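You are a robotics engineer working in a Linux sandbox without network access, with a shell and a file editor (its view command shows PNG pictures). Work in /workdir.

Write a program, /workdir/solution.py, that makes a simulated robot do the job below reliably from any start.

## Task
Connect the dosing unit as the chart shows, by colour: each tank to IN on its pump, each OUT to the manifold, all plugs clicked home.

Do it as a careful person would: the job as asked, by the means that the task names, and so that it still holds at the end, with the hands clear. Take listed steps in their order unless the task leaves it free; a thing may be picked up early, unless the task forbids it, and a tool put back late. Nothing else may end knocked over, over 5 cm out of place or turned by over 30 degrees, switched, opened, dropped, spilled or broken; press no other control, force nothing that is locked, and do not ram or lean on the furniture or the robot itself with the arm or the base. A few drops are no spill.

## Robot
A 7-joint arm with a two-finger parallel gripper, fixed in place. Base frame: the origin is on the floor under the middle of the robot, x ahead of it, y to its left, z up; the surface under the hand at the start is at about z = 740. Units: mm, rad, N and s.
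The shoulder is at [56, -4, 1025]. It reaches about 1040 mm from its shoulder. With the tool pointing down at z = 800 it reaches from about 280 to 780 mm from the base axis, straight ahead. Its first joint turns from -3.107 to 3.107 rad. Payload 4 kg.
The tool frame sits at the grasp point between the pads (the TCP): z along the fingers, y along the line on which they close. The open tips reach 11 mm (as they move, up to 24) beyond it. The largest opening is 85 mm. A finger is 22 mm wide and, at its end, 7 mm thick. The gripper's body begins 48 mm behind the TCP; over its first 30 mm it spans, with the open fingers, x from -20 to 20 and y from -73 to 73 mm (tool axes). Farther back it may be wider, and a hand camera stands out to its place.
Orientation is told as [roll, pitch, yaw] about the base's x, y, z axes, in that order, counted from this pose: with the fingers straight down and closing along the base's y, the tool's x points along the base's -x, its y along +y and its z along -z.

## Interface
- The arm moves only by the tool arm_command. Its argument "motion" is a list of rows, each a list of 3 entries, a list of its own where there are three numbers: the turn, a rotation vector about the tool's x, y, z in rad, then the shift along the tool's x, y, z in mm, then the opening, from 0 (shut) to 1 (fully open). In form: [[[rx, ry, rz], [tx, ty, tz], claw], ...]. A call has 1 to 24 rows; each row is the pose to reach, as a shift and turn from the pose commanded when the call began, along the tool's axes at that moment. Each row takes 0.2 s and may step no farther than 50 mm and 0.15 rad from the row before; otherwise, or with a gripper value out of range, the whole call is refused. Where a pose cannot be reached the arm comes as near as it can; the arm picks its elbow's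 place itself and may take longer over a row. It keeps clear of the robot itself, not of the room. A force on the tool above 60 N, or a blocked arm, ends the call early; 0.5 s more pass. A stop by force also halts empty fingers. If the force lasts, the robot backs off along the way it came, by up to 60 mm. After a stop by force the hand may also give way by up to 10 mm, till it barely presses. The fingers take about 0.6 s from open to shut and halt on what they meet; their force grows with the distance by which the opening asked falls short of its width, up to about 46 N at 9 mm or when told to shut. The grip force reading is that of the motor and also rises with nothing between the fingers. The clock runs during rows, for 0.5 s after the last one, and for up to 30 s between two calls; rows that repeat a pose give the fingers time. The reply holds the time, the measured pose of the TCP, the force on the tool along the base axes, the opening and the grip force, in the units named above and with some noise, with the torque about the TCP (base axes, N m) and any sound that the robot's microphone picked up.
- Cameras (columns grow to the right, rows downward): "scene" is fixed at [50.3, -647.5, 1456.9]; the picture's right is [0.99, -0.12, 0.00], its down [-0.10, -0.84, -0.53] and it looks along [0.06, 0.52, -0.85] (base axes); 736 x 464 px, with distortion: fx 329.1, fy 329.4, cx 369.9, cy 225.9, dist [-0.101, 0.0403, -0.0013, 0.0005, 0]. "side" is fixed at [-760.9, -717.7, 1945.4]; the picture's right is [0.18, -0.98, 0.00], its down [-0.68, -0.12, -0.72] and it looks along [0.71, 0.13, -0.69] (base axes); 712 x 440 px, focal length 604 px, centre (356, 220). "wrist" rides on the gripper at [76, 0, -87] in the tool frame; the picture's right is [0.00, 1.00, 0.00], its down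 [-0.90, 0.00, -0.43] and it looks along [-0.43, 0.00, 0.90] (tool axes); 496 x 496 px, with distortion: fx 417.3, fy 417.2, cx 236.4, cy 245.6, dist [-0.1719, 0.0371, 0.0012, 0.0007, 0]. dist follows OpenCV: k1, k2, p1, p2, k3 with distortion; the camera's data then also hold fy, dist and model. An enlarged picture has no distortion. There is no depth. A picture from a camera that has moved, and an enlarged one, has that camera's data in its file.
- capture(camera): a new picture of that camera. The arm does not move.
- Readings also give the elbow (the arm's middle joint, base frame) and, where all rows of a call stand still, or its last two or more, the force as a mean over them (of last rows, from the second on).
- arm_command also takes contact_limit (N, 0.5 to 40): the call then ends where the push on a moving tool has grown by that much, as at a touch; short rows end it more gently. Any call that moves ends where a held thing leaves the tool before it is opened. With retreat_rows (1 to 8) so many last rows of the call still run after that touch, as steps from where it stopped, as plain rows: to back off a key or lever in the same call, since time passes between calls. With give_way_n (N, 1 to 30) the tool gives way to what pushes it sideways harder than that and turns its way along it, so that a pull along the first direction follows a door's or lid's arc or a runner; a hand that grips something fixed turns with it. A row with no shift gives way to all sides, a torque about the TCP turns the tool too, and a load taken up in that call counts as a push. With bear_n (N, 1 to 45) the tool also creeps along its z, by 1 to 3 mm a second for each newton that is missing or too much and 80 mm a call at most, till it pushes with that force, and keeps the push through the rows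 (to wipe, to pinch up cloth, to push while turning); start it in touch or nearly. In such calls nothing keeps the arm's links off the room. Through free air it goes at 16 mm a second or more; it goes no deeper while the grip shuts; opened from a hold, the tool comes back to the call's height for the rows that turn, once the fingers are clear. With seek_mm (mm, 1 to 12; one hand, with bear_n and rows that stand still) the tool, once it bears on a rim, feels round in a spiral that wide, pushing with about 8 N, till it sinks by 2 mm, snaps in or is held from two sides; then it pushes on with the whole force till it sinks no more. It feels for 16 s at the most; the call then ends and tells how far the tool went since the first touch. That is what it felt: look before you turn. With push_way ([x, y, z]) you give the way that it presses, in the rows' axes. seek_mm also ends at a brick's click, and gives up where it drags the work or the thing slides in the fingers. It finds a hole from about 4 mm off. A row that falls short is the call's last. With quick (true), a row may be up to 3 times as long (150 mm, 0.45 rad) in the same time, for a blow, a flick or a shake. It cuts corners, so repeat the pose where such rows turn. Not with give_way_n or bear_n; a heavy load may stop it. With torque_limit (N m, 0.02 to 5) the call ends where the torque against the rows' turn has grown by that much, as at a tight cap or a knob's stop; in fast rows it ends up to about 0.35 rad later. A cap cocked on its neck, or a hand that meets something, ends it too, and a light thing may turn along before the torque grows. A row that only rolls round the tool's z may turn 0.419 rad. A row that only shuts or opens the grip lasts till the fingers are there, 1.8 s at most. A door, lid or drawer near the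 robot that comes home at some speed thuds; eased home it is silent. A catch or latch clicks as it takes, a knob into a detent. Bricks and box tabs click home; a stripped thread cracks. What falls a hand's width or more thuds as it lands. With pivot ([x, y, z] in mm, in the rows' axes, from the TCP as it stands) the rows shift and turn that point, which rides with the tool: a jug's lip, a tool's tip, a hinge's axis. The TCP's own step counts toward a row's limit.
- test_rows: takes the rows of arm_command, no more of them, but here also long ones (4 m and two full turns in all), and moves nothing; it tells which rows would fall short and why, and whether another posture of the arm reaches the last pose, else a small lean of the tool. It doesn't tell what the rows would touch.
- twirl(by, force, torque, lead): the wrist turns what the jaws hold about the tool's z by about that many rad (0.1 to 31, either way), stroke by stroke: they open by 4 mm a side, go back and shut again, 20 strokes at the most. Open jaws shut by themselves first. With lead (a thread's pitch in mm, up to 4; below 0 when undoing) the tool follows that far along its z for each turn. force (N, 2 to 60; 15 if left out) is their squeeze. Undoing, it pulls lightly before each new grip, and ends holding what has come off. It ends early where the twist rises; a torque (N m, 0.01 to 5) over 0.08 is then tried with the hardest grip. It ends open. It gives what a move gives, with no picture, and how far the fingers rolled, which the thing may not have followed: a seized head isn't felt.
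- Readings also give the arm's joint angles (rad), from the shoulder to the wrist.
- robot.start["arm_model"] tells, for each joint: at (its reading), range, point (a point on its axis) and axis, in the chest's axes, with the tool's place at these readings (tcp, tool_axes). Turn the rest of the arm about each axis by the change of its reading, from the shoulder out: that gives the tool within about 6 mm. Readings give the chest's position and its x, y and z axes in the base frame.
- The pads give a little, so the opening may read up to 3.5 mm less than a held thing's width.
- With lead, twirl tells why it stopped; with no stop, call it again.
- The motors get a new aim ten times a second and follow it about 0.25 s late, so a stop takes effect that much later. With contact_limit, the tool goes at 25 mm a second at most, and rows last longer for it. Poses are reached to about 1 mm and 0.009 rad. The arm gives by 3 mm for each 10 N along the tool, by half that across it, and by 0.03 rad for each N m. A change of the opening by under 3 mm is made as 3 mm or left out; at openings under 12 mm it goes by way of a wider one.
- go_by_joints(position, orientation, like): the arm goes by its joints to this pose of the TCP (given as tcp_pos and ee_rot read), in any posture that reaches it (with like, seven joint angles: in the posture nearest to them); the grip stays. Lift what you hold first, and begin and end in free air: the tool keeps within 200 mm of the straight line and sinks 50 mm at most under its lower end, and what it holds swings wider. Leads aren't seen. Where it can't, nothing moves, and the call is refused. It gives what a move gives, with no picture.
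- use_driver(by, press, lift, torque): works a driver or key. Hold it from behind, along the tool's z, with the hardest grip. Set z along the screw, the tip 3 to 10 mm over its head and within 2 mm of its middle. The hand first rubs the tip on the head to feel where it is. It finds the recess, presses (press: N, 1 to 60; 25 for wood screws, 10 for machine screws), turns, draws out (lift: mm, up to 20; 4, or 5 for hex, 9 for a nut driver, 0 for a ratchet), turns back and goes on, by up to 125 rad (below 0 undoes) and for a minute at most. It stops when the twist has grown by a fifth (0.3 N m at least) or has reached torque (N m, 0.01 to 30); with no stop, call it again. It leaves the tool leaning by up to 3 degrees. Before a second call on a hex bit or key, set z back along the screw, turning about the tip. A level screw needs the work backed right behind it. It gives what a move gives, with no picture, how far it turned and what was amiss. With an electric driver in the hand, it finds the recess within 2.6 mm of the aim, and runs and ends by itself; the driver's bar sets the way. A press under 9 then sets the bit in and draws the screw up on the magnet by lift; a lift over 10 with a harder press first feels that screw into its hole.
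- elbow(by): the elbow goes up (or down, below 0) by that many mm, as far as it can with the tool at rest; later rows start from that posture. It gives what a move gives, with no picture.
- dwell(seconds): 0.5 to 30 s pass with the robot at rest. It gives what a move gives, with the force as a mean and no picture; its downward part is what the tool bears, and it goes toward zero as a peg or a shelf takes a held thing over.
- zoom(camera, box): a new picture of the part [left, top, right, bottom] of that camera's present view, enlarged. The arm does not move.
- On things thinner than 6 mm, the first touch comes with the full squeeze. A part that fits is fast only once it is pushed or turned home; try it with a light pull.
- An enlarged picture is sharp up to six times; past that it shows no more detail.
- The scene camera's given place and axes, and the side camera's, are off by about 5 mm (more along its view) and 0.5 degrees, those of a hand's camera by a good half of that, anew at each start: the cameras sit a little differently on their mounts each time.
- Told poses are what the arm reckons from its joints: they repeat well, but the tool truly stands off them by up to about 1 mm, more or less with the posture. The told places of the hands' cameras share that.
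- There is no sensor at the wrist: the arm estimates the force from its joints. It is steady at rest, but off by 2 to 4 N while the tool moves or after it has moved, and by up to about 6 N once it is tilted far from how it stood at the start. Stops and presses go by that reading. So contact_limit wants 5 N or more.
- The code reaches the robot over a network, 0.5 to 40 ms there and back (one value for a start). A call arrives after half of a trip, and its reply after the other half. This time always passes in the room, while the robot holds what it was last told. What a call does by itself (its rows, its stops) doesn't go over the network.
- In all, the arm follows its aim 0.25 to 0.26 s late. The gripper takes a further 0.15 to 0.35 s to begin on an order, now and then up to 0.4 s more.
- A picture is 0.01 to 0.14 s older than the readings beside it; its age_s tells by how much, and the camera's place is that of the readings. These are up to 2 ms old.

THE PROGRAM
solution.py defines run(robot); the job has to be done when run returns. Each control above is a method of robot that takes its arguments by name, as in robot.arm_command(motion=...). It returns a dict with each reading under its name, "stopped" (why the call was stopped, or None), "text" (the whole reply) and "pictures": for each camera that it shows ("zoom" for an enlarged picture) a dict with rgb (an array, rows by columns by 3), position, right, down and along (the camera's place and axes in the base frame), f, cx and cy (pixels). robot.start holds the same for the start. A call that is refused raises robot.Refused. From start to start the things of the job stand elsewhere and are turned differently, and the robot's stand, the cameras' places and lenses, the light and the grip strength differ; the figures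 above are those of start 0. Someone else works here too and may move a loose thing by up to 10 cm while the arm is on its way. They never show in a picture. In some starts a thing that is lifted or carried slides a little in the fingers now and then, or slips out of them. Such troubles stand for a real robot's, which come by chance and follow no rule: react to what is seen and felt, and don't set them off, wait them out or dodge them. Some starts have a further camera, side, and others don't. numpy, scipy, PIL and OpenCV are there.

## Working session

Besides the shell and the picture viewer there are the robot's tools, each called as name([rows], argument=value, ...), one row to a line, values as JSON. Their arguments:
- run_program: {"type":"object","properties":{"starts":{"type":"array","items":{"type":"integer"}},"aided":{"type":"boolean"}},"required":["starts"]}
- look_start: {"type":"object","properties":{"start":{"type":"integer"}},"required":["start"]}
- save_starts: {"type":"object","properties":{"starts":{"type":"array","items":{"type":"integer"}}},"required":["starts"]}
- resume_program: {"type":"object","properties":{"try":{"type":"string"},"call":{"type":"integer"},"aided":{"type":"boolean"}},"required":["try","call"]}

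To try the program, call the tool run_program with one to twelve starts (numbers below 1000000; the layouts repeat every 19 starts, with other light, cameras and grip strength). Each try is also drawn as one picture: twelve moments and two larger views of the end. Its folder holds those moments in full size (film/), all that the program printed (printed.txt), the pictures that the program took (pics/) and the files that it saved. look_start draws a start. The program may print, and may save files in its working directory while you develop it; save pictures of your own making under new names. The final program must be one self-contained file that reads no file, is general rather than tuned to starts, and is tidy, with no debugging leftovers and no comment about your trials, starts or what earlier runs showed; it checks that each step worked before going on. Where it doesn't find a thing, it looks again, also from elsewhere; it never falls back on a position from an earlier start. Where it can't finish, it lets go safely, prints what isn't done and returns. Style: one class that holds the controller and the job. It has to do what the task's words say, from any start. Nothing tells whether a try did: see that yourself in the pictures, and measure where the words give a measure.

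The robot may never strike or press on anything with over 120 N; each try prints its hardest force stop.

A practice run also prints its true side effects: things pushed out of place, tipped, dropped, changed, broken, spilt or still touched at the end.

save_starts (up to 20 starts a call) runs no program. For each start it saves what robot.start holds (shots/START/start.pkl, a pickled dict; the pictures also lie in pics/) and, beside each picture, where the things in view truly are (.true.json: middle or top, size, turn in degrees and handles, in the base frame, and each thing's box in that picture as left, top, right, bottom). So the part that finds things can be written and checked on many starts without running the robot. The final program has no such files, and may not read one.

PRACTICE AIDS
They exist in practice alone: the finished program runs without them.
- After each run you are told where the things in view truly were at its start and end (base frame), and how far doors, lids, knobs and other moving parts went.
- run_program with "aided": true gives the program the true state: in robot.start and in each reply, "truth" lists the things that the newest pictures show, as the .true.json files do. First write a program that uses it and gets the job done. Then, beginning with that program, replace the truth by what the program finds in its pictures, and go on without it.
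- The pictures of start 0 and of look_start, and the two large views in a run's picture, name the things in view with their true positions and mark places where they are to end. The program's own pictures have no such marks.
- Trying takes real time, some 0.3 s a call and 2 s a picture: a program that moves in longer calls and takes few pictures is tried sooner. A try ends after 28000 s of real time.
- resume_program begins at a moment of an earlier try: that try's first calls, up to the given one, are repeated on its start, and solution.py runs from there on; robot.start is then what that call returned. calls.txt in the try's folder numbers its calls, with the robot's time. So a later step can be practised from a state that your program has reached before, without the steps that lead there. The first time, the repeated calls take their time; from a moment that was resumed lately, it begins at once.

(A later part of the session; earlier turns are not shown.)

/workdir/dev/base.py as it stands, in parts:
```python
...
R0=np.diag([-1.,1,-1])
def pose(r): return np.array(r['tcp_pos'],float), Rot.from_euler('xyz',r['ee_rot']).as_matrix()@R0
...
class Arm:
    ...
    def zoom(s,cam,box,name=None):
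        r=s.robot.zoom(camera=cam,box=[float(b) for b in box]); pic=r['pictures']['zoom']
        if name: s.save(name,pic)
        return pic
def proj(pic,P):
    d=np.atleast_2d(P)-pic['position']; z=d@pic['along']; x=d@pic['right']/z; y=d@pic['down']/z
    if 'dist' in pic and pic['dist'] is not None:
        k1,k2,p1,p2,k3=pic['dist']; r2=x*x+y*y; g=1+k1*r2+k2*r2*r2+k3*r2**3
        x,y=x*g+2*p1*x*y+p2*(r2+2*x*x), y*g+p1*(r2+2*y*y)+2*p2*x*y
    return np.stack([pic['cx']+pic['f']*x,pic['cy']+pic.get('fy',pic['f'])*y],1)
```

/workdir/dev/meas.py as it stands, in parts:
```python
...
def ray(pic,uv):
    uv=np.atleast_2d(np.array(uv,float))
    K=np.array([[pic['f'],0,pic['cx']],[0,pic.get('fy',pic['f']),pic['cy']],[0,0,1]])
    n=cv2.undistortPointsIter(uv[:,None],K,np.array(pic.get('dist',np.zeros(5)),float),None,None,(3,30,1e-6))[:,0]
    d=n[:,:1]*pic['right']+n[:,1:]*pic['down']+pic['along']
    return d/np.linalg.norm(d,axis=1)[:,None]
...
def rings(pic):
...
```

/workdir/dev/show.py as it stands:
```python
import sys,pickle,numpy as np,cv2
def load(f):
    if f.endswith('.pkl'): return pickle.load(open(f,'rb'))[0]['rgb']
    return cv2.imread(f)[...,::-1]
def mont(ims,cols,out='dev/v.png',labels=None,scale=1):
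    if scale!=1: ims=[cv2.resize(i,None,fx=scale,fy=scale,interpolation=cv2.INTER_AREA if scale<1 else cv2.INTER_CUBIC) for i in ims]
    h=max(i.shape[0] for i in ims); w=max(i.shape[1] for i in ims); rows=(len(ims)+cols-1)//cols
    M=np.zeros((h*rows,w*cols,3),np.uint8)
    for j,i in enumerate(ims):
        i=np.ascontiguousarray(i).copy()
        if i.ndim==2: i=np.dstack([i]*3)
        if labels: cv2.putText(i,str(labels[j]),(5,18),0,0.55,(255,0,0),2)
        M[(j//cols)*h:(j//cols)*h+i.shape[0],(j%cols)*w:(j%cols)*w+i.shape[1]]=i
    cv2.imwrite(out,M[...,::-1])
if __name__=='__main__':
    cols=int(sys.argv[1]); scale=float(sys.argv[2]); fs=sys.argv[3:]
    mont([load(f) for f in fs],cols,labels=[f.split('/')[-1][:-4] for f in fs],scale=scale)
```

View /workdir/dev/v.png

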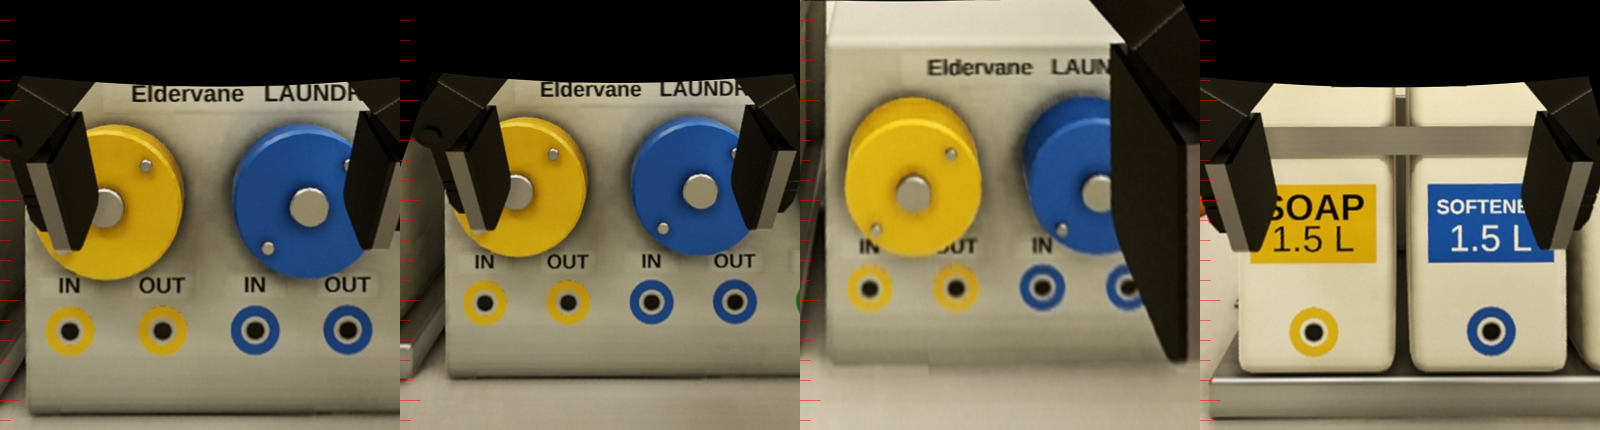

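```bash
cd /workdir
cat > dev/core0.py <<'E'
import numpy as np, cv2, time, pickle
from scipy.spatial.transform import Rotation
DOWN = np.diag([-1.0, 1.0, -1.0])
UP = np.array([0.0, 0.0, 1.0])
def rot(axis, angle):
    angle=np.asarray(angle,float)
    c,s=np.cos(angle),np.sin(angle); M=np.zeros(angle.shape+(3,3)); i,j=(axis+1)%3,(axis+2)%3
    M[...,axis,axis]=1; M[...,i,i]=c; M[...,j,j]=c; M[...,i,j]=-s; M[...,j,i]=s
    return M
def hand(yaw,tilt): return rot(2,yaw)@rot(1,-tilt)@DOWN
S=np.array([60,0,1025.]); L1,L2,L3=420.8,314.3,309.5
LO=np.array([-3.054,-2.199,-3.054,.035,-3.054,-2.042,-3.054]); HI=np.array([3.054,2.199,3.054,2.531,3.054,2.042,3.054])
SW=np.radians(np.arange(-60,61,5.))
def postures(p,R):
    W=p-L3*R[:,2]; d=np.linalg.norm(W-S); n=(W-S)/d
    a=(L1**2-L2**2+d*d)/(2*d); h=np.sqrt(max(L1**2-a*a,1))
    left=np.cross(UP,n); left/=np.linalg.norm(left); top=np.cross(n,left)
    u=(a*n+h*(np.cos(SW)[:,None]*top+np.sin(SW)[:,None]*left))/L1
    f=(W-S-L1*u); f/=np.linalg.norm(f,axis=1)[:,None]
    q1=np.arctan2(u[:,1],u[:,0]); q2=np.arccos(np.clip(u[:,2],-1,1))
    M=rot(2,q1)@rot(1,q2); g=np.einsum('nji,nj->ni',M,f)
    q3=-np.arctan2(g[:,1],g[:,0]); q4=np.arccos(np.clip(g[:,2],-1,1))
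    M=M@rot(2,-q3)@rot(1,q4); T=M.transpose(0,2,1)@R@np.diag([-1.,-1,1])
    q5=-np.arctan2(T[:,1,2],T[:,0,2]); q6=np.arccos(np.clip(T[:,2,2],-1,1)); q7=-np.arctan2(T[:,2,1],-T[:,2,0])
    q=np.stack([q1,q2,q3,q4,q5,q6,q7],1); q=np.vstack([q,q*[1,1,1,1,1,-1,1]+[0,0,0,0,np.pi,0,np.pi]])
    q=(q+np.pi)%(2*np.pi)-np.pi
    m=np.minimum(q-LO,HI-q); m[:,3]*=4
    sw=np.tile(SW,2)
    cost=1.5*sw**2+(np.maximum(0,.5-m)**2).sum(1)*8+8*np.maximum(0,.6-abs(q[:,5]))**2+4*np.maximum(0,.35-q[:,1])**2
    cost[(m.min(1)<.12)|(abs(q[:,5])<.2)|(d>L1+L2-10)]=np.inf
    return q,cost
def euler(R): return Rotation.from_matrix(R@DOWN).as_euler('xyz')
E
cat dev/core0.py > solution.py; cat >> solution.py <<'E'
def run(robot):
    r=robot.start; t=time.time()
    az0=np.arctan2(r['tcp_pos'][1],r['tcp_pos'][0])
    azs=np.radians([-60,-35,-10,15,40,65,90])
    if az0>0: azs=azs[::-1]
    for az in azs:
        p=np.array([430*np.cos(az),430*np.sin(az),1060]); R=hand(az,.2)
        q,c=postures(p,R); k=np.argmin(c+0.5*np.abs(q-r['joint angles']).sum(1))
        try: r=robot.go_by_joints(position=p.tolist(),orientation=euler(R).tolist(),like=q[k].tolist())
        except robot.Refused as e: print('refused',e); continue
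        print(r['clock'],round(time.time()-t),np.round(np.array(r['tcp_pos'])-p,1),np.round(r['ee_rot']-euler(R),3),np.round(q[k],2),np.round(r['joint angles']-q[k],2),r['stopped'])
        robot.capture(camera='wrist')
    print(r['text'])
E
```

```text
(no output)
```

run_program(starts=[19,21])

```text
start 19: the program ran to its end; ended at 10 s after 11 calls; force stops 0; side effects: none; picture: runs/004_start19/film.png
truly, at the start (base frame, mm): blue hose middle [409.0, -88.0, 744.0]; blue hose plug middle [485.0, -193.0, 748.0], turned -164.0 degrees; blue hose plug middle [398.0, -218.0, 748.0], turned -165.0 degrees; yellow hose middle [388.0, -186.0, 747.0]; yellow hose plug middle [470.0, -296.0, 748.0], turned -165.0 degrees; yellow hose plug middle [347.0, -316.0, 748.0], turned -176.0 degrees; green hose middle [365.0, -335.0, 744.0]; green hose plug middle [491.0, -368.0, 748.0], turned -125.0 degrees; green hose plug middle [439.0, -442.0, 748.0], turned -125.0 degrees; yellow hose middle [164.0, -452.0, 746.0]; yellow hose plug middle [291.0, -470.0, 748.0], turned -117.0 degrees; yellow hose plug middle [260.0, -532.0, 748.0], turned -110.0 degrees; green hose middle [89.0, -507.0, 748.0]; green hose plug middle [185.0, -588.0, 748.0], turned -148.0 degrees; green hose plug middle [147.0, -613.0, 748.0], turned -131.0 degrees; blue hose middle [67.0, -572.0, 744.0]
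truly, at the end (base frame, mm): blue hose middle [409.0, -88.0, 744.0]; blue hose plug middle [485.0, -193.0, 748.0], turned -164.0 degrees; blue hose plug middle [398.0, -218.0, 748.0], turned -165.0 degrees; yellow hose middle [388.0, -186.0, 747.0]; yellow hose plug middle [470.0, -296.0, 748.0], turned -165.0 degrees; yellow hose plug middle [347.0, -316.0, 748.0], turned -176.0 degrees; green hose middle [365.0, -335.0, 744.0]; green hose plug middle [491.0, -368.0, 748.0], turned -125.0 degrees; green hose plug middle [439.0, -442.0, 748.0], turned -125.0 degrees; yellow hose middle [164.0, -452.0, 746.0]; yellow hose plug middle [291.0, -470.0, 748.0], turned -117.0 degrees; yellow hose plug middle [260.0, -532.0, 748.0], turned -110.0 degrees; green hose middle [89.0, -507.0, 748.0]; green hose plug middle [185.0, -588.0, 748.0], turned -148.0 degrees; green hose plug middle [147.0, -613.0, 748.0], turned -131.0 degrees; blue hose middle [67.0, -572.0, 744.0]
2.9 2 [-0.6  0.2 -0.1] [0.003 0.003 0.002] [-0.13  0.25  1.33  1.74 -0.35  1.17 -2.65] [ 0.06 -0.05  0.04  0.03  0.05 -0.01 -0.02] None
5.5 4 [0.3 0.3 0.2] [-0.005 -0.002 -0.005] [ 0.55  0.24  1.52  1.79 -0.33  1.16 -2.69] [ 0.15 -0.04  0.15  0.03  0.05 -0.01 -0.02] None
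7.7 6 [-0.1  0.4 -0.4] [ 0.    -0.001 -0.005] [ 1.15  0.29  1.68  1.82 -0.39  1.18 -2.69] [ 0.09  0.01  0.15  0.03 -0.01  0.02  0.05] None
9.7 7 [ 0.5 -0.1 -0.1] [ 0.002 -0.001  0.   ] [ 1.64  0.35  1.72  1.82 -0.44  1.21 -2.7 ] [ 0.05  0.05  0.15  0.03 -0.05  0.05  0.11] None
refused it found no way there; nothing moved
refused it found no way there; nothing moved
refused it found no way there; nothing moved
clock: 9.7
tcp_pos: [415.8, 111.2, 1059.9]
ee_rot: [0.002, -0.201, 0.262]
force: [0.1, -0.5, -0.1]
ft_torque: [0.08, -0.08, -0.1]
grip_width: 85.2
grasp_force: 0.0
joint angles: [1.682, 0.398, 1.864, 1.845, -0.49, 1.257, -2.594]
elbow: [55.0, 169.0, 1409.8]
chest position: [0.1, 0.2, 1024.8]
chest axes: [[1.0, 0.0001, 0.0], [-0.0001, 1.0, 0.0], [0.0, 0.0, 1.0]]

start 21: the program ran to its end; ended at 19 s after 14 calls; force stops 0; side effects: none; picture: runs/004_start21/film.png
truly, at the start (base frame, mm): blue hose middle [16.0, 446.0, 743.0]; blue hose plug middle [96.0, 549.0, 748.0], turned -58.0 degrees; blue hose plug middle [143.0, 472.0, 748.0], turned -58.0 degrees; yellow hose middle [200.0, 354.0, 744.0]; yellow hose plug middle [254.0, 472.0, 748.0], turned -45.0 degrees; yellow hose plug middle [318.0, 408.0, 748.0], turned -45.0 degrees; green hose middle [199.0, 442.0, 746.0]; green hose plug middle [273.0, 553.0, 748.0], turned -58.0 degrees; green hose plug middle [321.0, 476.0, 748.0], turned -58.0 degrees; yellow hose middle [331.0, 317.0, 744.0]; yellow hose plug middle [435.0, 395.0, 748.0], turned -74.0 degrees; yellow hose plug middle [461.0, 308.0, 748.0], turned -74.0 degrees; green hose middle [432.0, 204.0, 746.0]; green hose plug middle [528.0, 301.0, 748.0], turned -63.0 degrees; green hose plug middle [565.0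, 192.0, 749.0], turned -75.0 degrees; blue hose middle [525.0, 161.0, 744.0]
truly, at the end (base frame, mm): blue hose middle [16.0, 446.0, 743.0]; blue hose plug middle [96.0, 549.0, 748.0], turned -58.0 degrees; blue hose plug middle [143.0, 472.0, 748.0], turned -58.0 degrees; yellow hose middle [200.0, 354.0, 744.0]; yellow hose plug middle [254.0, 472.0, 748.0], turned -45.0 degrees; yellow hose plug middle [318.0, 408.0, 748.0], turned -45.0 degrees; green hose middle [199.0, 442.0, 746.0]; green hose plug middle [273.0, 553.0, 748.0], turned -58.0 degrees; green hose plug middle [321.0, 476.0, 748.0], turned -58.0 degrees; yellow hose middle [331.0, 317.0, 744.0]; yellow hose plug middle [435.0, 395.0, 748.0], turned -74.0 degrees; yellow hose plug middle [461.0, 308.0, 748.0], turned -74.0 degrees; green hose middle [432.0, 204.0, 746.0]; green hose plug middle [528.0, 301.0, 748.0], turned -63.0 degrees; green hose plug middle [565.0, 192.0, 749.0], turned -75.0 degrees; blue hose middle [525.0, 161.0, 744.0]
6.7 4 [-0.  -0.2  0.3] [-0.     0.001 -0.004] [ 0.89  0.29 -1.1   1.65  0.36  1.18  2.66] [ 0.02  0.04  0.   -0.03  0.04  0.01 -0.03] None
8.9 5 [0.1 0.2 0. ] [ 0.003  0.005 -0.003] [ 0.26  0.26 -1.29  1.73  0.35  1.17  2.65] [ 0.05  0.05  0.04 -0.03  0.04  0.01 -0.02] None
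11.2 7 [-0.2 -0.1  0. ] [-0.002 -0.003 -0.001] [-0.42  0.3  -1.56  1.78  0.41  1.19  2.6 ] [ 0.08  0.04  0.06 -0.02  0.05  0.   -0.02] None
13.4 9 [ 0.7 -0.2  0.1] [ 0.007 -0.001 -0.002] [-1.01  0.35 -1.72  1.82  0.46  1.22  2.6 ] [ 0.08  0.04  0.08 -0.03  0.04  0.   -0.01] None
15.4 11 [0.1 0.2 0.2] [-0.002  0.004 -0.001] [-1.51  0.41 -1.77  1.82  0.51  1.24  2.61] [ 0.09  0.04  0.08 -0.03  0.04  0.01 -0.01] None
17.3 12 [-0.3 -0.8  0.2] [ 0.    -0.001 -0.   ] [-1.96  0.41 -1.7   1.79  0.5   1.24  2.69] [ 0.07  0.04  0.06 -0.03  0.05  0.01 -0.01] None
18.9 13 [-0.  -0.3 -0.4] [-0.002  0.001  0.   ] [-2.32  0.48 -1.65  1.74  0.57  1.28  2.68] [ 0.07  0.04  0.05 -0.03  0.04  0.01 -0.01] None
clock: 18.9
tcp_pos: [215.0, -372.7, 1059.6]
ee_rot: [-0.002, -0.199, -1.047]
force: [1.3, -1.5, -0.3]
ft_torque: [0.2, 0.1, 0.05]
grip_width: 85.2
grasp_force: 0.1
joint angles: [-2.258, 0.515, -1.595, 1.71, 0.609, 1.283, 2.674]
elbow: [-77.0, -148.0, 1394.0]
chest position: [0.1, 0.0, 1024.8]
chest axes: [[1.0, -0.0001, 0.0], [0.0001, 1.0, 0.0], [0.0, 0.0, 1.0]]
```

```bash
cd /workdir; cat > dev/pole.py <<'E'
import sys; sys.path.insert(0,'dev')
from meas import *
def tri(obs):
    A=0;b=0
    for pic,uv in obs:
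        d=ray(pic,uv)[0]; M=np.eye(3)-np.outer(d,d); A=A+M; b=b+M@pic['position']
    return np.linalg.solve(A,b).round()
P=lambda s,c: pickle.load(open(f'shots/{s}/start.pkl','rb'))['pictures'][c]
print(tri([(P(0,'scene'),(308,131)),(P(0,'side'),(42,343))]))
print(tri([(P(4,'scene'),(1171-736,706-464)),(P(0,'side'),(42,343)),(P(9,'side'),(506,372))]))
print(tri([(P(4,'scene'),(1171-736,706-464)),(P(10,'side'),(1193-712,779-440)),(P(13,'side'),(1229-712,360))]))
# pedestal corners
print(tri([(P(0,'scene'),(388,201)),(P(0,'side'),(196,267))]),tri([(P(0,'scene'),(296,211)),(P(0,'side'),(160,364))]))
# unit pose in all layouts from the start pictures
for s in range(19):
    pts=[]
    for c in ['wrist','side']:
        pic=P(s,c)
        for col,e,_ in rings(pic):
            d=ray(pic,e[0])[0]; t=(785-pic['position'][2])/d[2]
            if 15<max(e[1])*t/pic['f']<35: pts.append((col,np.round(pic['position']+t*d)[:2].astype(int).tolist()))
    print(s,pts)
E
python3 dev/pole.py
```

```text
[-55. 194. 712.]
[-63. 162. 740.]
[-55. 161. 741.]
[ 158. -154.  800.] [ -85. -138.  747.]
0 [('g', [350, -595]), ('b', [417, -528]), ('b', [383, -561]), ('y', [297, -743])]
1 [('g', [561, -173]), ('b', [562, -366]), ('y', [560, -306]), ('y', [560, -306]), ('g', [561, -214])]
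2 [('b', [479, 446]), ('b', [446, 479]), ('b', [247, 679])]
3 [('y', [608, 164]), ('y', [608, 117])]
4 []
5 [('y', [386, 556]), ('y', [353, 590]), ('g', [519, 422]), ('g', [486, 455]), ('b', [453, 489]), ('b', [419, 523])]
6 [('y', [455, 481]), ('g', [591, 348]), ('g', [556, 381]), ('g', [352, 583]), ('b', [489, 448])]
7 [('g', [622, 310]), ('g', [478, 454]), ('b', [583, 349])]
8 [('y', [562, 293]), ('y', [561, 15]), ('g', [561, 113])]
9 []
10 [('y', [586, 350]), ('g', [665, 272]), ('b', [452, 483])]
11 [('y', [639, -170]), ('y', [560, -111]), ('g', [559, -221]), ('b', [560, 76])]
12 [('g', [610, 115]), ('g', [609, -172])]
13 [('g', [612, -118]), ('g', [612, -165]), ('b', [612, -71]), ('b', [611, -314])]
14 [('b', [605, -267]), ('y', [691, -244])]
15 [('g', [609, -322]), ('b', [608, -267])]
16 [('g', [483, 455]), ('g', [450, 488]), ('g', [474, 456])]
17 [('y', [549, -267]), ('g', [549, -175]), ('g', [548, -129])]
18 [('b', [447, 488])]
```

```bash
cd /workdir
cat > dev/col.py <<'E'
import sys,json; sys.path.insert(0,'dev')
from meas import *
for s in range(19):
    pic=pickle.load(open(f'shots/{s}/start.pkl','rb'))['pictures']['wrist']; rgb=pic['rgb']
    h=cv2.cvtColor(rgb.astype(np.float32)/255,cv2.COLOR_RGB2HSV)
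    o={}
    for t in json.load(open(f'shots/{s}/pics/000_wrist.true.json'))['things']:
        if 'plug' in t['name']:
            u,v=proj(pic,np.array(t['centre'],float))[0].round().astype(int)
            if 0<u<495 and 0<v<310: o.setdefault(t['name'][0],[]).append(h[v,u])
    m=(h[...,1]<.3)&(h[...,2]>.5)
    print(s,'table',np.median(rgb[m],0),{k:np.round(np.median(v,0),2).tolist().__repr__()[:0]+'%d %.2f %.2f'%tuple(np.median(v,0)) for k,v in sorted(o.items())})
E
python3 dev/col.py
```

```text
0 table [222. 230. 222.] {'b': '214 0.73 0.80', 'g': '124 0.71 0.58', 'y': '53 0.80 0.88'}
1 table [205. 196. 176.] {'b': '214 0.75 0.60', 'g': '112 0.70 0.55', 'y': '49 0.90 0.85'}
2 table [253. 254. 253.] {'b': '215 0.77 0.98', 'g': '122 0.68 0.72', 'y': '57 0.85 1.00'}
3 table [230. 230. 215.] {'b': '216 0.79 0.70', 'g': '116 0.72 0.46', 'y': '46 0.91 0.75'}
4 table [202. 197. 183.] {'g': '115 0.69 0.55', 'y': '50 0.90 0.83'}
5 table [238. 238. 221.] {'g': '116 0.69 0.65', 'y': '51 0.88 0.95'}
6 table [206. 206. 193.] {'b': '215 0.76 0.69', 'g': '116 0.72 0.39', 'y': '51 0.84 0.85'}
7 table [207. 201. 187.] {'g': '115 0.64 0.58', 'y': '50 0.89 0.81'}
8 table [190. 185. 173.] {'b': '215 0.71 0.63', 'g': '116 0.71 0.39', 'y': '45 0.88 0.64'}
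9 table [214. 211. 197.] {'g': '118 0.67 0.60', 'y': '50 0.89 0.87'}
10 table [254. 254. 254.] {'g': '121 0.66 0.67', 'y': '55 0.83 1.00'}
11 table [240. 241. 239.] {'g': '124 0.67 0.65', 'y': '53 0.76 1.00'}
12 table [240. 228. 201.] {'b': '214 0.77 0.71', 'g': '113 0.69 0.61', 'y': '48 0.87 0.96'}
13 table [220. 215. 202.] {'g': '118 0.67 0.59', 'y': '50 0.86 0.85'}
14 table [247. 233. 214.] {'b': '218 0.74 0.70', 'g': '115 0.69 0.59', 'y': '51 0.87 1.00'}
15 table [254. 248. 232.] {'g': '116 0.65 0.74', 'y': '51 0.86 1.00'}
16 table [252. 250. 230.] {'g': '117 0.68 0.69', 'y': '54 0.83 1.00'}
17 table [245. 235. 215.] {'b': '213 0.68 0.80', 'g': '115 0.62 0.57', 'y': '48 0.87 0.95'}
18 table [241. 233. 222.] {'g': '119 0.66 0.63', 'y': '48 0.85 0.95'}
```

```bash
cd /workdir; python3 dev/show.py 4 0.8 $(ls runs/004_start21/pics/*wrist.png | tail -7| head -6) $(ls runs/004_start19/pics/*wrist.png | tail -4| head -2)
```

```text
(no output)
```

View /workdir/dev/v.png

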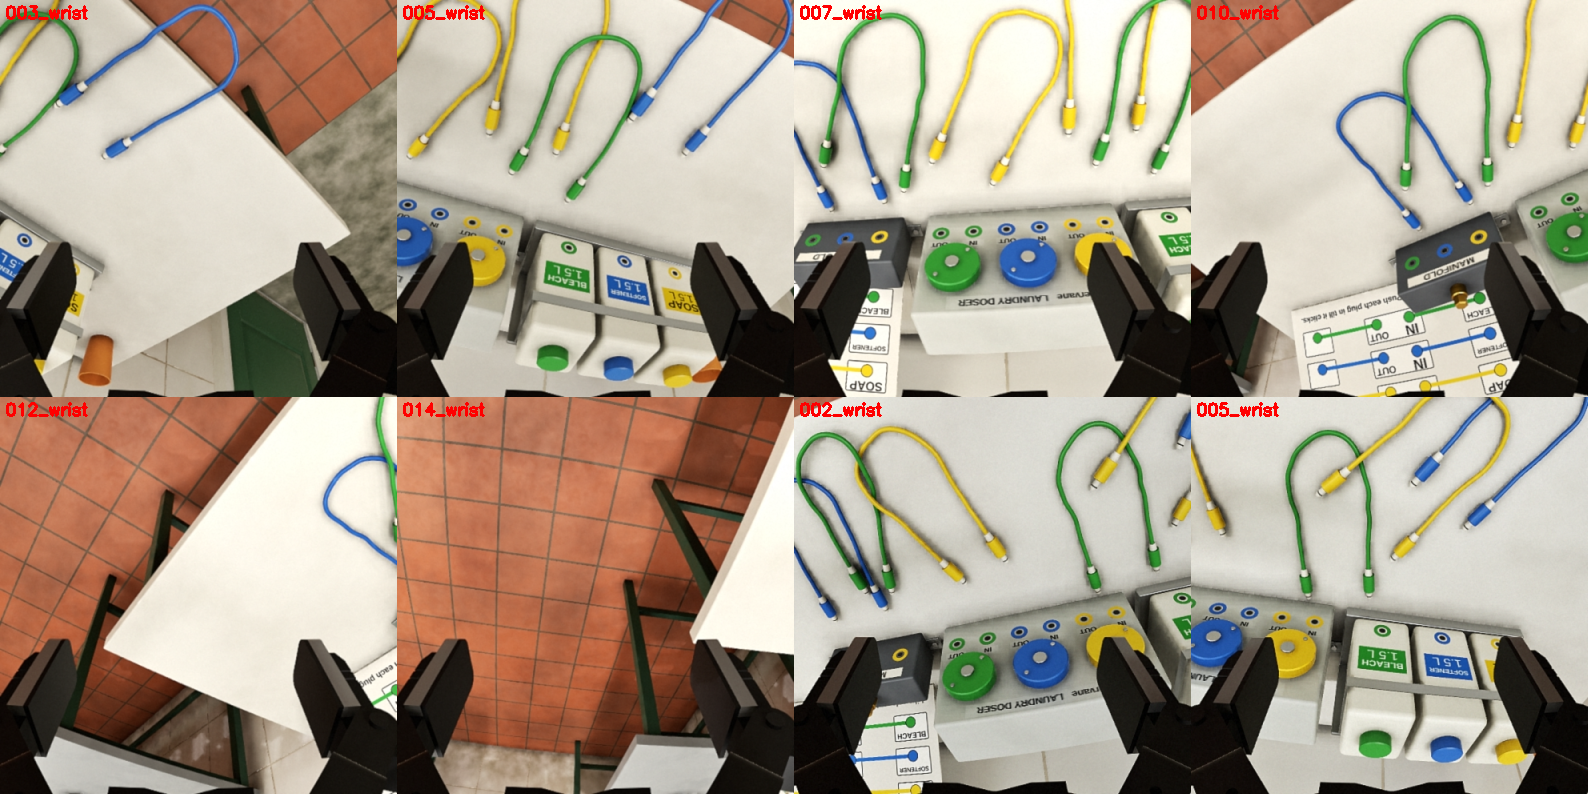

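```bash
cd /workdir; cat dev/core0.py > solution.py; sed -n '/^def pose/p;/^def proj/,$p' dev/base.py >> solution.py; cat >> solution.py <<'E'
Rot=Rotation; R0=DOWN
def run(robot):
    st={'r':robot.start}
    def rep(n,r):
        st['r']=r; extra={k:v for k,v in r.items() if k not in robot.start and k not in('truth',)}
        extra.pop("joints allow a turn about the tool's z of",None)
        print(n,r['clock'],r['tcp_pos'],r['ee_rot'],'F',r['force'],r['grip_width'],r['stopped'],extra)
    def go(p,R):
        q,c=postures(p,R); k=np.argmin(c+0.5*np.abs(q-st['r']['joint angles']).sum(1))
        rep('go',robot.go_by_joints(position=p.tolist(),orientation=euler(R).tolist(),like=q[k].tolist())); print('   ',np.round(q[k],2),c[k])
    def line(n,d,claw,k=2,hold=0,**kw):
        t=pose(st['r'])[1].T@np.array(d,float)
        rows=[[[0,0,0],(t*i/k).tolist(),claw] for i in range(1,k+1)]
        rep(n,robot.arm_command(motion=rows+rows[-1:]*hold,**kw))
    th=np.radians(32)
    def tcp(c,yaw):
        d=np.array([np.cos(yaw),np.sin(yaw),0]); R=hand(yaw,th)
        return np.array(c)-12*d+[0,0,-6.5]-R@[11,0,24],R
    for i,(c,yaw,sy) in enumerate([((489,-128,748),-5,-31),((463,-280,748),-34,-218.5)]):
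        yaw=np.radians(yaw)
        if i==1:
            go(np.array([450,-250,950.]),hand(0,0)); r=robot.capture(camera='wrist')
            t=min([t for t in r['truth'] if t['name']=='green hose plug'],key=lambda t:np.linalg.norm(np.array(t['centre'])-[438,-340,748])); print(t)
            yaw=np.radians(t['yaw']+90); c=t['centre']
        c=np.array(c,float)+2*np.array([np.cos(yaw),np.sin(yaw),0])
        p,R=tcp(c,yaw)
        go(p+[0,0,200],R); go(p+[0,0,50],R); line('open',[0,0,0],.35); robot.capture(camera='wrist')
        line('down',[0,0,-56],.35,k=8,contact_limit=7)
        line('up',[0,0,.7],.35,k=1); line('shut',[0,0,0],0,k=1)
        line('lift',[0,0,70],0)
        p,R=tcp([562-14,sy,785],0)
        go(p+[-24,0,30],R); go(p+[-24,0,0],R)
        robot.zoom(camera='wrist',box=[156,220,316,380])
        if i==0:
            line('in',[14,0,0],0)
            for x in range(16):
                line('in',[1.5,0,0],0,k=1,hold=2)
                if st['r']['force'][0]<-42: break
        else:
            line('in',[30,0,0],0,k=10,contact_limit=8)
            rep('bear',robot.arm_command(motion=[[[0,0,0],[0,0,0],0]]*3,bear_n=40,seek_mm=3,push_way=(R.T@[1,0,0]).tolist())); print(st['r']['text'])
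        robot.zoom(camera='wrist',box=[156,220,316,380])
        line('open',[0,0,0],.35,k=1)
        line('away',[-35,0,60],.35)
        robot.capture(camera='wrist')
    go(np.array([480,-120,1000.]),hand(0,-.3)); robot.capture(camera='wrist')
E
```

```text
(no output)
```

run_program(starts=[20], aided=true)

```text
start 20: the program ran to its end; ended at 78 s after 53 calls; force stops 0; side effects: none; picture: runs/005_start20/film.png
truly, at the start (base frame, mm): blue hose middle [252.0, 224.0, 744.0]; blue hose plug middle [361.0, 294.0, 748.0], turned -78.0 degrees; blue hose plug middle [380.0, 207.0, 748.0], turned -77.0 degrees; yellow hose middle [340.0, 40.0, 744.0]; yellow hose plug middle [463.0, 70.0, 748.0], turned -97.0 degrees; yellow hose plug middle [458.0, -19.0, 748.0], turned -98.0 degrees; green hose middle [319.0, -72.0, 744.0]; green hose plug middle [457.0, -83.0, 748.0], turned -114.0 degrees; green hose plug middle [382.0, -195.0, 748.0], turned -133.0 degrees; yellow hose middle [360.0, -162.0, 747.0]; yellow hose plug middle [489.0, -128.0, 748.0], turned -95.0 degrees; yellow hose plug middle [473.0, -225.0, 749.0], turned -97.0 degrees; green hose middle [343.0, -251.0, 745.0]; green hose plug middle [463.0, -280.0, 748.0], turned -124.0 degrees; green hose plug middle [438.0, -340.0, 748.0], turned -115.0 degrees; blue hose middle [366.0, -521.0, 744.0]
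truly, at the end (base frame, mm): blue hose middle [252.0, 224.0, 744.0]; blue hose plug middle [361.0, 294.0, 748.0], turned -78.0 degrees; blue hose plug middle [380.0, 207.0, 748.0], turned -77.0 degrees; yellow hose middle [340.0, 40.0, 744.0]; yellow hose plug middle [463.0, 70.0, 748.0], turned -97.0 degrees; yellow hose plug middle [458.0, -19.0, 748.0], turned -98.0 degrees; green hose middle [328.0, -68.0, 744.0]; green hose plug middle [457.0, -83.0, 748.0], turned -115.0 degrees; green hose plug middle [423.0, -153.0, 748.0], turned -111.0 degrees; yellow hose middle [418.0, -104.0, 759.0]; yellow hose plug middle [546.0, -30.0, 785.0], turned -89.0 degrees; yellow hose plug middle [512.0, -231.0, 749.0], turned -126.0 degrees; green hose middle [421.0, -198.0, 763.0]; green hose plug middle [499.0, -264.0, 748.0], turned -144.0 degrees; green hose plug middle [548.0, -217.0, 785.0], turned -90.0 degrees; blue hose middle [366.0, -521.0, 744.0]
.3 [411.3, -324.1, 766.4] [0.0, -0.558, -0.818] F [1.4, 0.2, 1.4] 16.0 None {'mean force': [1.26, 0.23, 1.36], 'stops so far': 1}
lift 58.2 [410.7, -323.9, 836.2] [0.0, -0.558, -0.818] F [0.9, -0.7, 1.1] 16.0 None {'stops so far': 1}
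go 59.9 [508.7, -218.6, 834.8] [-0.002, -0.56, 0.003] F [-0.7, -1.8, 1.9] 15.5 None {'stops so far': 1}
    [-0.23  0.64  0.6   2.14 -1.66  0.67 -0.99] 0.18277045187202515
go 61.0 [508.1, -218.9, 804.3] [-0.002, -0.56, 0.0] F [0.2, -0.1, 1.6] 15.5 None {'stops so far': 1}
    [-0.26  0.71  0.55  2.15 -1.8   0.67 -0.85] 0.18277045187202515
in 63.1 [525.2, -217.4, 803.9] [0.002, -0.555, 0.004] F [-2.2, -0.1, 0.5] 15.5 stopped in row 8: the force on the tool changed by as much as was asked; the commanded pose now lies on the row's line, as far along as the tool got {'stops so far': 1, 'stopped in row 8': "the force on the tool changed by as much as was asked; the commanded pose now lies on the row's line, as far along as the tool got"}
bear 71.8 [539.3, -218.3, 804.6] [0.046, -0.4, -0.014] F [-4.3, 1.9, 3.4] 15.5 stopped in row 3: it sank and bears again, or is held from two sides; the commanded pose is now the measured one {'mean force': [-13.55, 2.1, 2.52], 'the tool went since the first touch': [14.0, -0.6, 0.5], 'heard': 'snap', 'stops so far': 1, 'stopped in row 3': 'it sank and bears again, or is held from two sides; the commanded pose is now the measured one'}
clock: 71.8
tcp_pos: [539.3, -218.3, 804.6]
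ee_rot: [0.046, -0.4, -0.014]
force: [-4.3, 1.9, 3.4]
mean force: [-13.55, 2.1, 2.52]
ft_torque: [0.07, -0.19, -0.04]
grip_width: 15.5
grasp_force: 45.8
joint angles: [-0.175, 0.726, 0.592, 1.934, -1.292, 0.656, -1.461]
elbow: [337.0, -55.0, 1337.0]
joints allow a turn about the tool's z of: [1.571, -6.283]
the tool went since the first touch: [14.0, -0.6, 0.5]
chest position: [-0.1, 0.1, 1024.7]
chest axes: [[1.0, 0.0001, 0.0001], [-0.0001, 1.0, -0.0001], [-0.0001, 0.0001, 1.0]]
heard: snap
stops so far: 1
stopped in row 3: it sank and bears again, or is held from two sides; the commanded pose is now the measured one
open 73.3 [539.3, -218.4, 804.6] [0.046, -0.4, -0.014] F [-1.1, 0.2, 0.7] 29.6 None {'mean force': [-1.16, 0.32, 0.8], 'stops so far': 1}
away 74.2 [504.9, -217.8, 864.0] [0.045, -0.402, -0.014] F [-0.1, -0.9, 1.0] 29.6 None {'stops so far': 1}
go 77.9 [479.9, -119.9, 999.8] [0.002, 0.299, 0.0] F [0.7, 0.7, -0.7] 29.6 None {'stops so far': 1}
    [ 0.14  0.63  0.69  1.29 -0.24  1.61 -2.62] 0.36411457772990774
```

```bash
cd /workdir; D=runs/005_start20; head -44 $D/printed.txt | sed "s/'stops so far': 1//; s/'mean force'//" | cut -c1-170; python3 dev/show.py 4 0.8 $(ls $D/pics/*zoom.png) $(ls $D/pics/*wrist.png | tail -6 | sed -n '1p;2p;5p;6p')
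```

```text
go 4.5 [475.7, -126.3, 967.8] [0.005, -0.557, -0.085] F [-0.1, -0.1, 1.0] 85.3 None {}
    [ 0.11  0.13  0.59  2.21 -0.74  0.39 -2.14] 0.5625666872731923
go 9.6 [476.0, -127.1, 817.5] [-0.002, -0.557, -0.089] F [0.0, 0.2, 1.5] 85.3 None {}
    [-0.06  0.58  0.48  2.41 -2.24  0.54 -0.64] 0.12777777023170223
open 11.4 [476.0, -127.0, 817.6] [-0.002, -0.557, -0.089] F [0.0, 0.3, 1.5] 29.6 None {: [-0.01, 0.24, 1.52]}
down 14.5 [475.7, -126.6, 765.3] [-0.002, -0.557, -0.089] F [0.3, -0.3, 2.2] 29.6 stopped in row 8: the force on the tool changed by as much as was asked; the commanded p
up 15.2 [475.9, -126.4, 766.4] [-0.002, -0.557, -0.089] F [-0.3, -0.8, 2.6] 29.6 None {}
shut 16.3 [475.8, -126.4, 766.4] [-0.002, -0.557, -0.089] F [-0.3, -0.5, 2.0] 16.0 None {: [-0.3, -0.57, 2.02]}
lift 17.2 [475.8, -126.4, 836.8] [-0.003, -0.557, -0.089] F [0.8, -1.2, 1.2] 16.0 None {}
go 18.9 [508.4, -30.9, 835.0] [0.0, -0.557, -0.002] F [0.5, -1.1, 1.8] 16.0 None {}
    [ 0.28  0.53  0.52  2.37 -2.28  0.41 -0.81] 0.39301577081791017
go 20.0 [508.4, -31.2, 804.3] [0.0, -0.557, -0.002] F [-0.7, 0.1, 1.6] 16.0 None {}
    [ 0.32  0.66  0.59  2.38 -2.36  0.55 -0.75] 0.20261306209383795
in 20.9 [522.3, -30.8, 804.0] [0.002, -0.555, 0.0] F [-0.7, 1.1, 0.8] 16.0 None {}
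in 22.0 [522.7, -30.6, 804.1] [0.0, -0.552, 0.002] F [-3.2, 2.1, 0.5] 16.0 None {: [-3.17, 2.08, 0.44]}
in 23.1 [524.1, -29.6, 803.9] [0.002, -0.552, 0.004] F [-3.0, 2.5, 0.0] 16.0 None {: [-3.05, 2.53, -0.25]}
in 24.2 [524.5, -29.7, 803.9] [0.002, -0.55, 0.005] F [-4.4, 2.7, 1.0] 16.0 None {: [-4.33, 2.63, 1.16]}
in 25.4 [525.2, -29.7, 803.9] [0.002, -0.548, 0.004] F [-6.1, 1.7, 1.1] 16.0 None {: [-6.03, 1.74, 1.09]}
in 26.4 [526.1, -29.5, 804.0] [0.002, -0.548, 0.004] F [-7.9, 2.1, 1.5] 16.0 None {: [-7.82, 2.0, 1.55]}
in 27.6 [528.4, -29.7, 803.9] [0.002, -0.548, 0.002] F [-6.0, 2.8, 0.7] 16.0 None {: [-7.5, 2.77, 1.35]}
in 28.6 [528.8, -29.6, 803.9] [0.002, -0.546, 0.002] F [-8.2, 2.8, 2.3] 16.0 None {: [-8.2, 2.77, 2.31]}
in 29.8 [529.1, -29.3, 803.8] [0.002, -0.544, 0.002] F [-10.3, 3.0, 3.3] 16.0 None {: [-10.19, 3.05, 3.27]}
in 30.9 [529.1, -29.3, 803.8] [0.002, -0.544, 0.003] F [-11.8, 3.4, 4.0] 16.0 None {: [-11.83, 3.41, 3.98]}
in 32.0 [529.5, -29.3, 804.0] [0.002, -0.541, 0.004] F [-14.5, 2.7, 5.4] 16.0 None {: [-14.48, 2.76, 5.51]}
in 33.1 [530.0, -29.3, 804.0] [0.002, -0.541, 0.004] F [-16.0, 3.1, 5.9] 16.0 None {: [-16.01, 3.1, 6.01]}
in 34.2 [530.2, -29.7, 804.2] [0.002, -0.539, 0.003] F [-18.6, 3.5, 6.8] 16.0 None {: [-18.57, 3.53, 7.0]}
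in 35.3 [531.3, -29.4, 804.1] [0.002, -0.539, 0.003] F [-19.0, 3.6, 6.7] 16.0 None {: [-18.88, 3.76, 6.47]}
in 36.4 [531.4, -29.3, 804.0] [0.002, -0.534, 0.001] F [-22.6, 3.4, 7.6] 16.0 None {: [-22.59, 3.5, 7.69]}
in 37.5 [531.6, -29.4, 803.6] [0.002, -0.532, 0.002] F [-24.1, 3.8, 8.2] 16.0 None {: [-24.12, 3.8, 8.21]}
in 38.6 [533.6, -29.6, 803.1] [0.0, -0.531, 0.003] F [-21.7, 4.6, 5.8] 16.0 None {: [-23.6, 4.55, 7.31]}
open 40.1 [533.9, -29.7, 803.2] [0.0, -0.531, 0.005] F [0.4, 0.1, 1.5] 29.6 None {: [0.22, 0.38, 1.5]}
away 41.2 [510.3, -31.3, 864.0] [0.003, -0.558, -0.005] F [0.2, 0.4, 0.6] 29.6 None {}
go 43.4 [521.8, 3.6, 881.1] [0.143, -0.567, -0.035] F [-0.7, -1.0, 0.9] 29.6 the arm was blocked (hand on something outside); the commanded pose is now the measured one {
    [-0.23  0.49  0.51  1.59 -0.26  1.12 -2.34] 0.10280837917801414
{'name': 'green hose plug', 'centre': [420.0, -334.0, 748.0], 'size': [16.0, 16.0, 52.0], 'yaw': -137.0, 'tilt': 90, 'foot_top_z': [739.0, 757.0]}
go 47.2 [410.6, -324.3, 967.9] [0.005, -0.56, -0.82] F [-0.7, -1.2, 0.7] 29.6 None {}
    [ 0.23  0.39  1.21  2.11 -0.94  0.47 -2.34] 0.41554177337429404
go 51.3 [410.5, -324.4, 817.5] [0.0, -0.558, -0.82] F [0.8, -0.8, 0.9] 29.6 None {}
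    [-0.05  0.78  0.94  2.29 -2.09  0.59 -1.31] 0.5606526397177295
open 52.2 [410.7, -324.4, 817.7] [0.0, -0.558, -0.82] F [0.8, -0.8, 1.0] 29.6 None {: [0.8, -0.84, 0.97], }
down 55.3 [411.1, -323.9, 765.3] [0.0, -0.558, -0.82] F [1.0, 0.1, 1.9] 29.6 stopped in row 8: the force on the tool changed by as much as was asked; the commanded pose n
up 56.0 [411.3, -324.1, 765.3] [0.0, -0.558, -0.818] F [1.1, 0.0, 1.9] 29.6 None {}
shut 57.3 [411.3, -324.1, 766.4] [0.0, -0.558, -0.818] F [1.4, 0.2, 1.4] 16.0 None {: [1.26, 0.23, 1.36], }
lift 58.2 [410.7, -323.9, 836.2] [0.0, -0.558, -0.818] F [0.9, -0.7, 1.1] 16.0 None {}
```

View /workdir/dev/v.png

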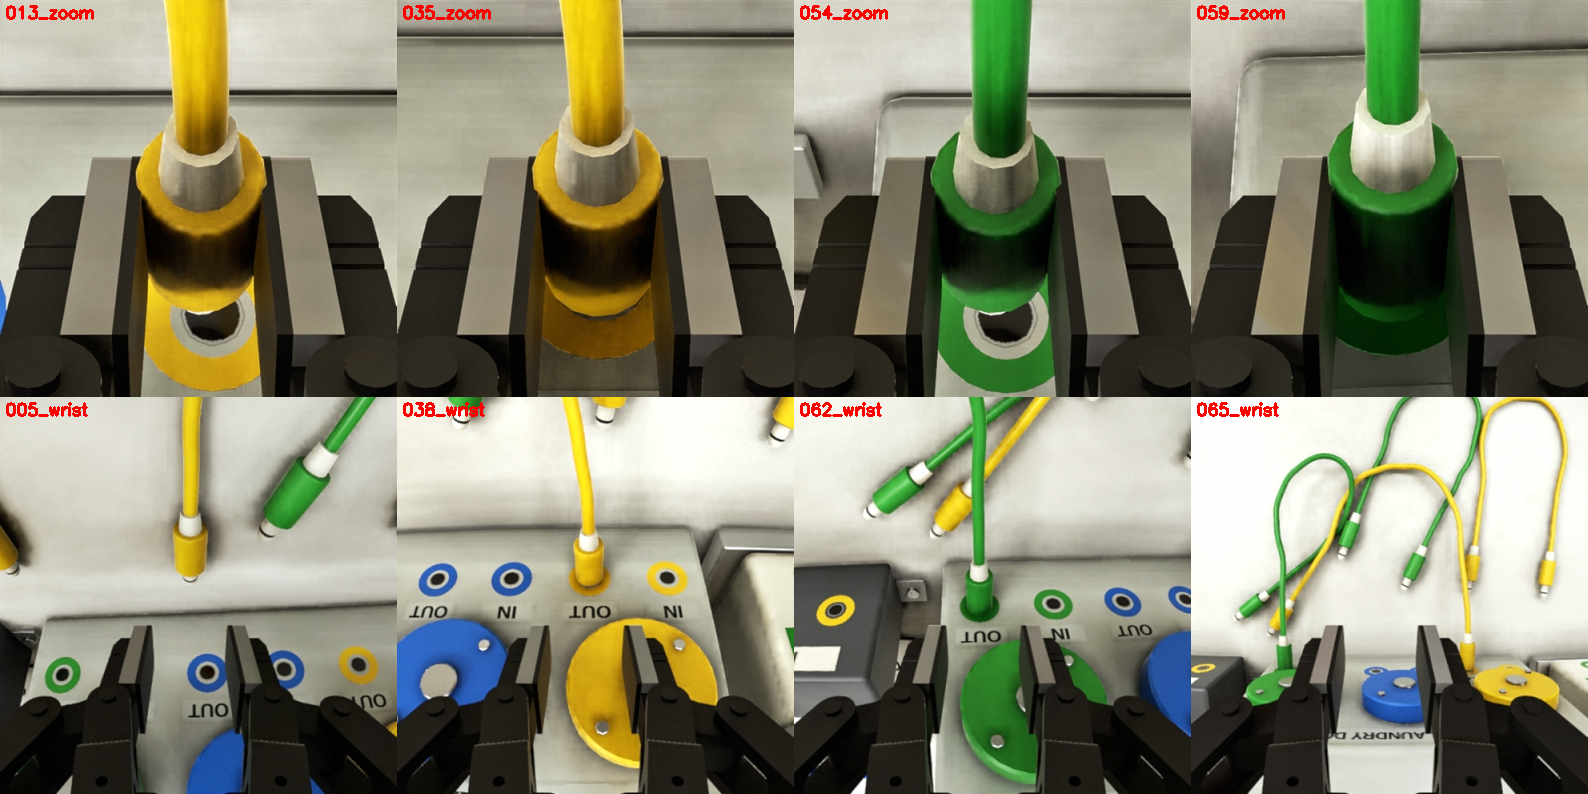

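```bash
cd /workdir
sed -n '40,50p' runs/005_start20/calls.txt; cat dev/core0.py > solution.py; sed -n '/^def pose/p' dev/base.py >> solution.py; cat >> solution.py <<'E'
Rot=Rotation; R0=DOWN
def run(robot):
    st={'r':robot.start}
    def rep(n,r):
        st['r']=r
        print(n,r['clock'],r['tcp_pos'],r['ee_rot'],'F',r['force'],r.get('mean force',''),r['grip_width'],(r['stopped'] or '')[:60],r.get('heard',''))
    def go(p,R):
        rep('go',robot.go_by_joints(position=p.tolist(),orientation=euler(R).tolist(),like=st['r']['joint angles']))
    def line(n,d,claw,k=2,hold=0,**kw):
        t=pose(st['r'])[1].T@np.array(d,float)
        rows=[[[0,0,0],(t*i/k).tolist(),claw] for i in range(1,k+1)]
        rep(n,robot.arm_command(motion=rows+rows[-1:]*hold,**kw))
    R=hand(0,np.radians(32)); p=np.array([508.1,-217.6,804.3]); way=(R.T@[1,0,0]).tolist()
    still=[[[0,0,0],[0,0,0],0]]
    def out():
        for i in range(3): line('out',[-10,0,0],0,k=2,hold=2)
        line('out',[-6,0,0],0); go(p,R); robot.zoom(camera='wrist',box=[156,220,316,380])
    go(p,R)
    line('in',[30,0,0],0,k=10,contact_limit=8)
    for i in range(12):
        line('push',[3,0,0],0,k=1,hold=2)
        if st['r'].get('heard') or st['r']['force'][0]<-45: break
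    out()
    line('in',[30,0,0],0,k=10,contact_limit=8)
    for i in range(3):
        rep('bear',robot.arm_command(motion=still*6,bear_n=40,push_way=way))
        if st['r'].get('heard'): break
    out()
    line('in',[30,0,0],0,k=10,contact_limit=8)
    try: rep('seek pivot',robot.arm_command(motion=still*3,bear_n=40,seek_mm=3,push_way=way,pivot=(R.T@[20,0,-19.3]).tolist()))
    except robot.Refused as e: print(e)
    out()
    for d in [(0,2,0),(0,-2,0),(0,0,2),(0,0,-2),(0,3.5,0),(0,0,3.5),(0,0,-3.5)]:
        go(p+d,R); line('in %s'%(d,),[30,0,0],0,k=10,contact_limit=8); line('out',[-18,0,0],0)
    go(p+[0,3.5,-2],R); line('in',[30,0,0],0,k=10,contact_limit=8)
    rep('seek',robot.arm_command(motion=still*3,bear_n=12,seek_mm=5,push_way=way))
E
```

```text
40 56.0 s arm_command
41 57.3 s arm_command
42 58.2 s arm_command
43 59.9 s go_by_joints
44 61.0 s go_by_joints
45 61.0 s zoom
46 63.1 s arm_command
47 71.8 s arm_command
48 71.8 s zoom
49 73.3 s arm_command
50 74.2 s arm_command
```

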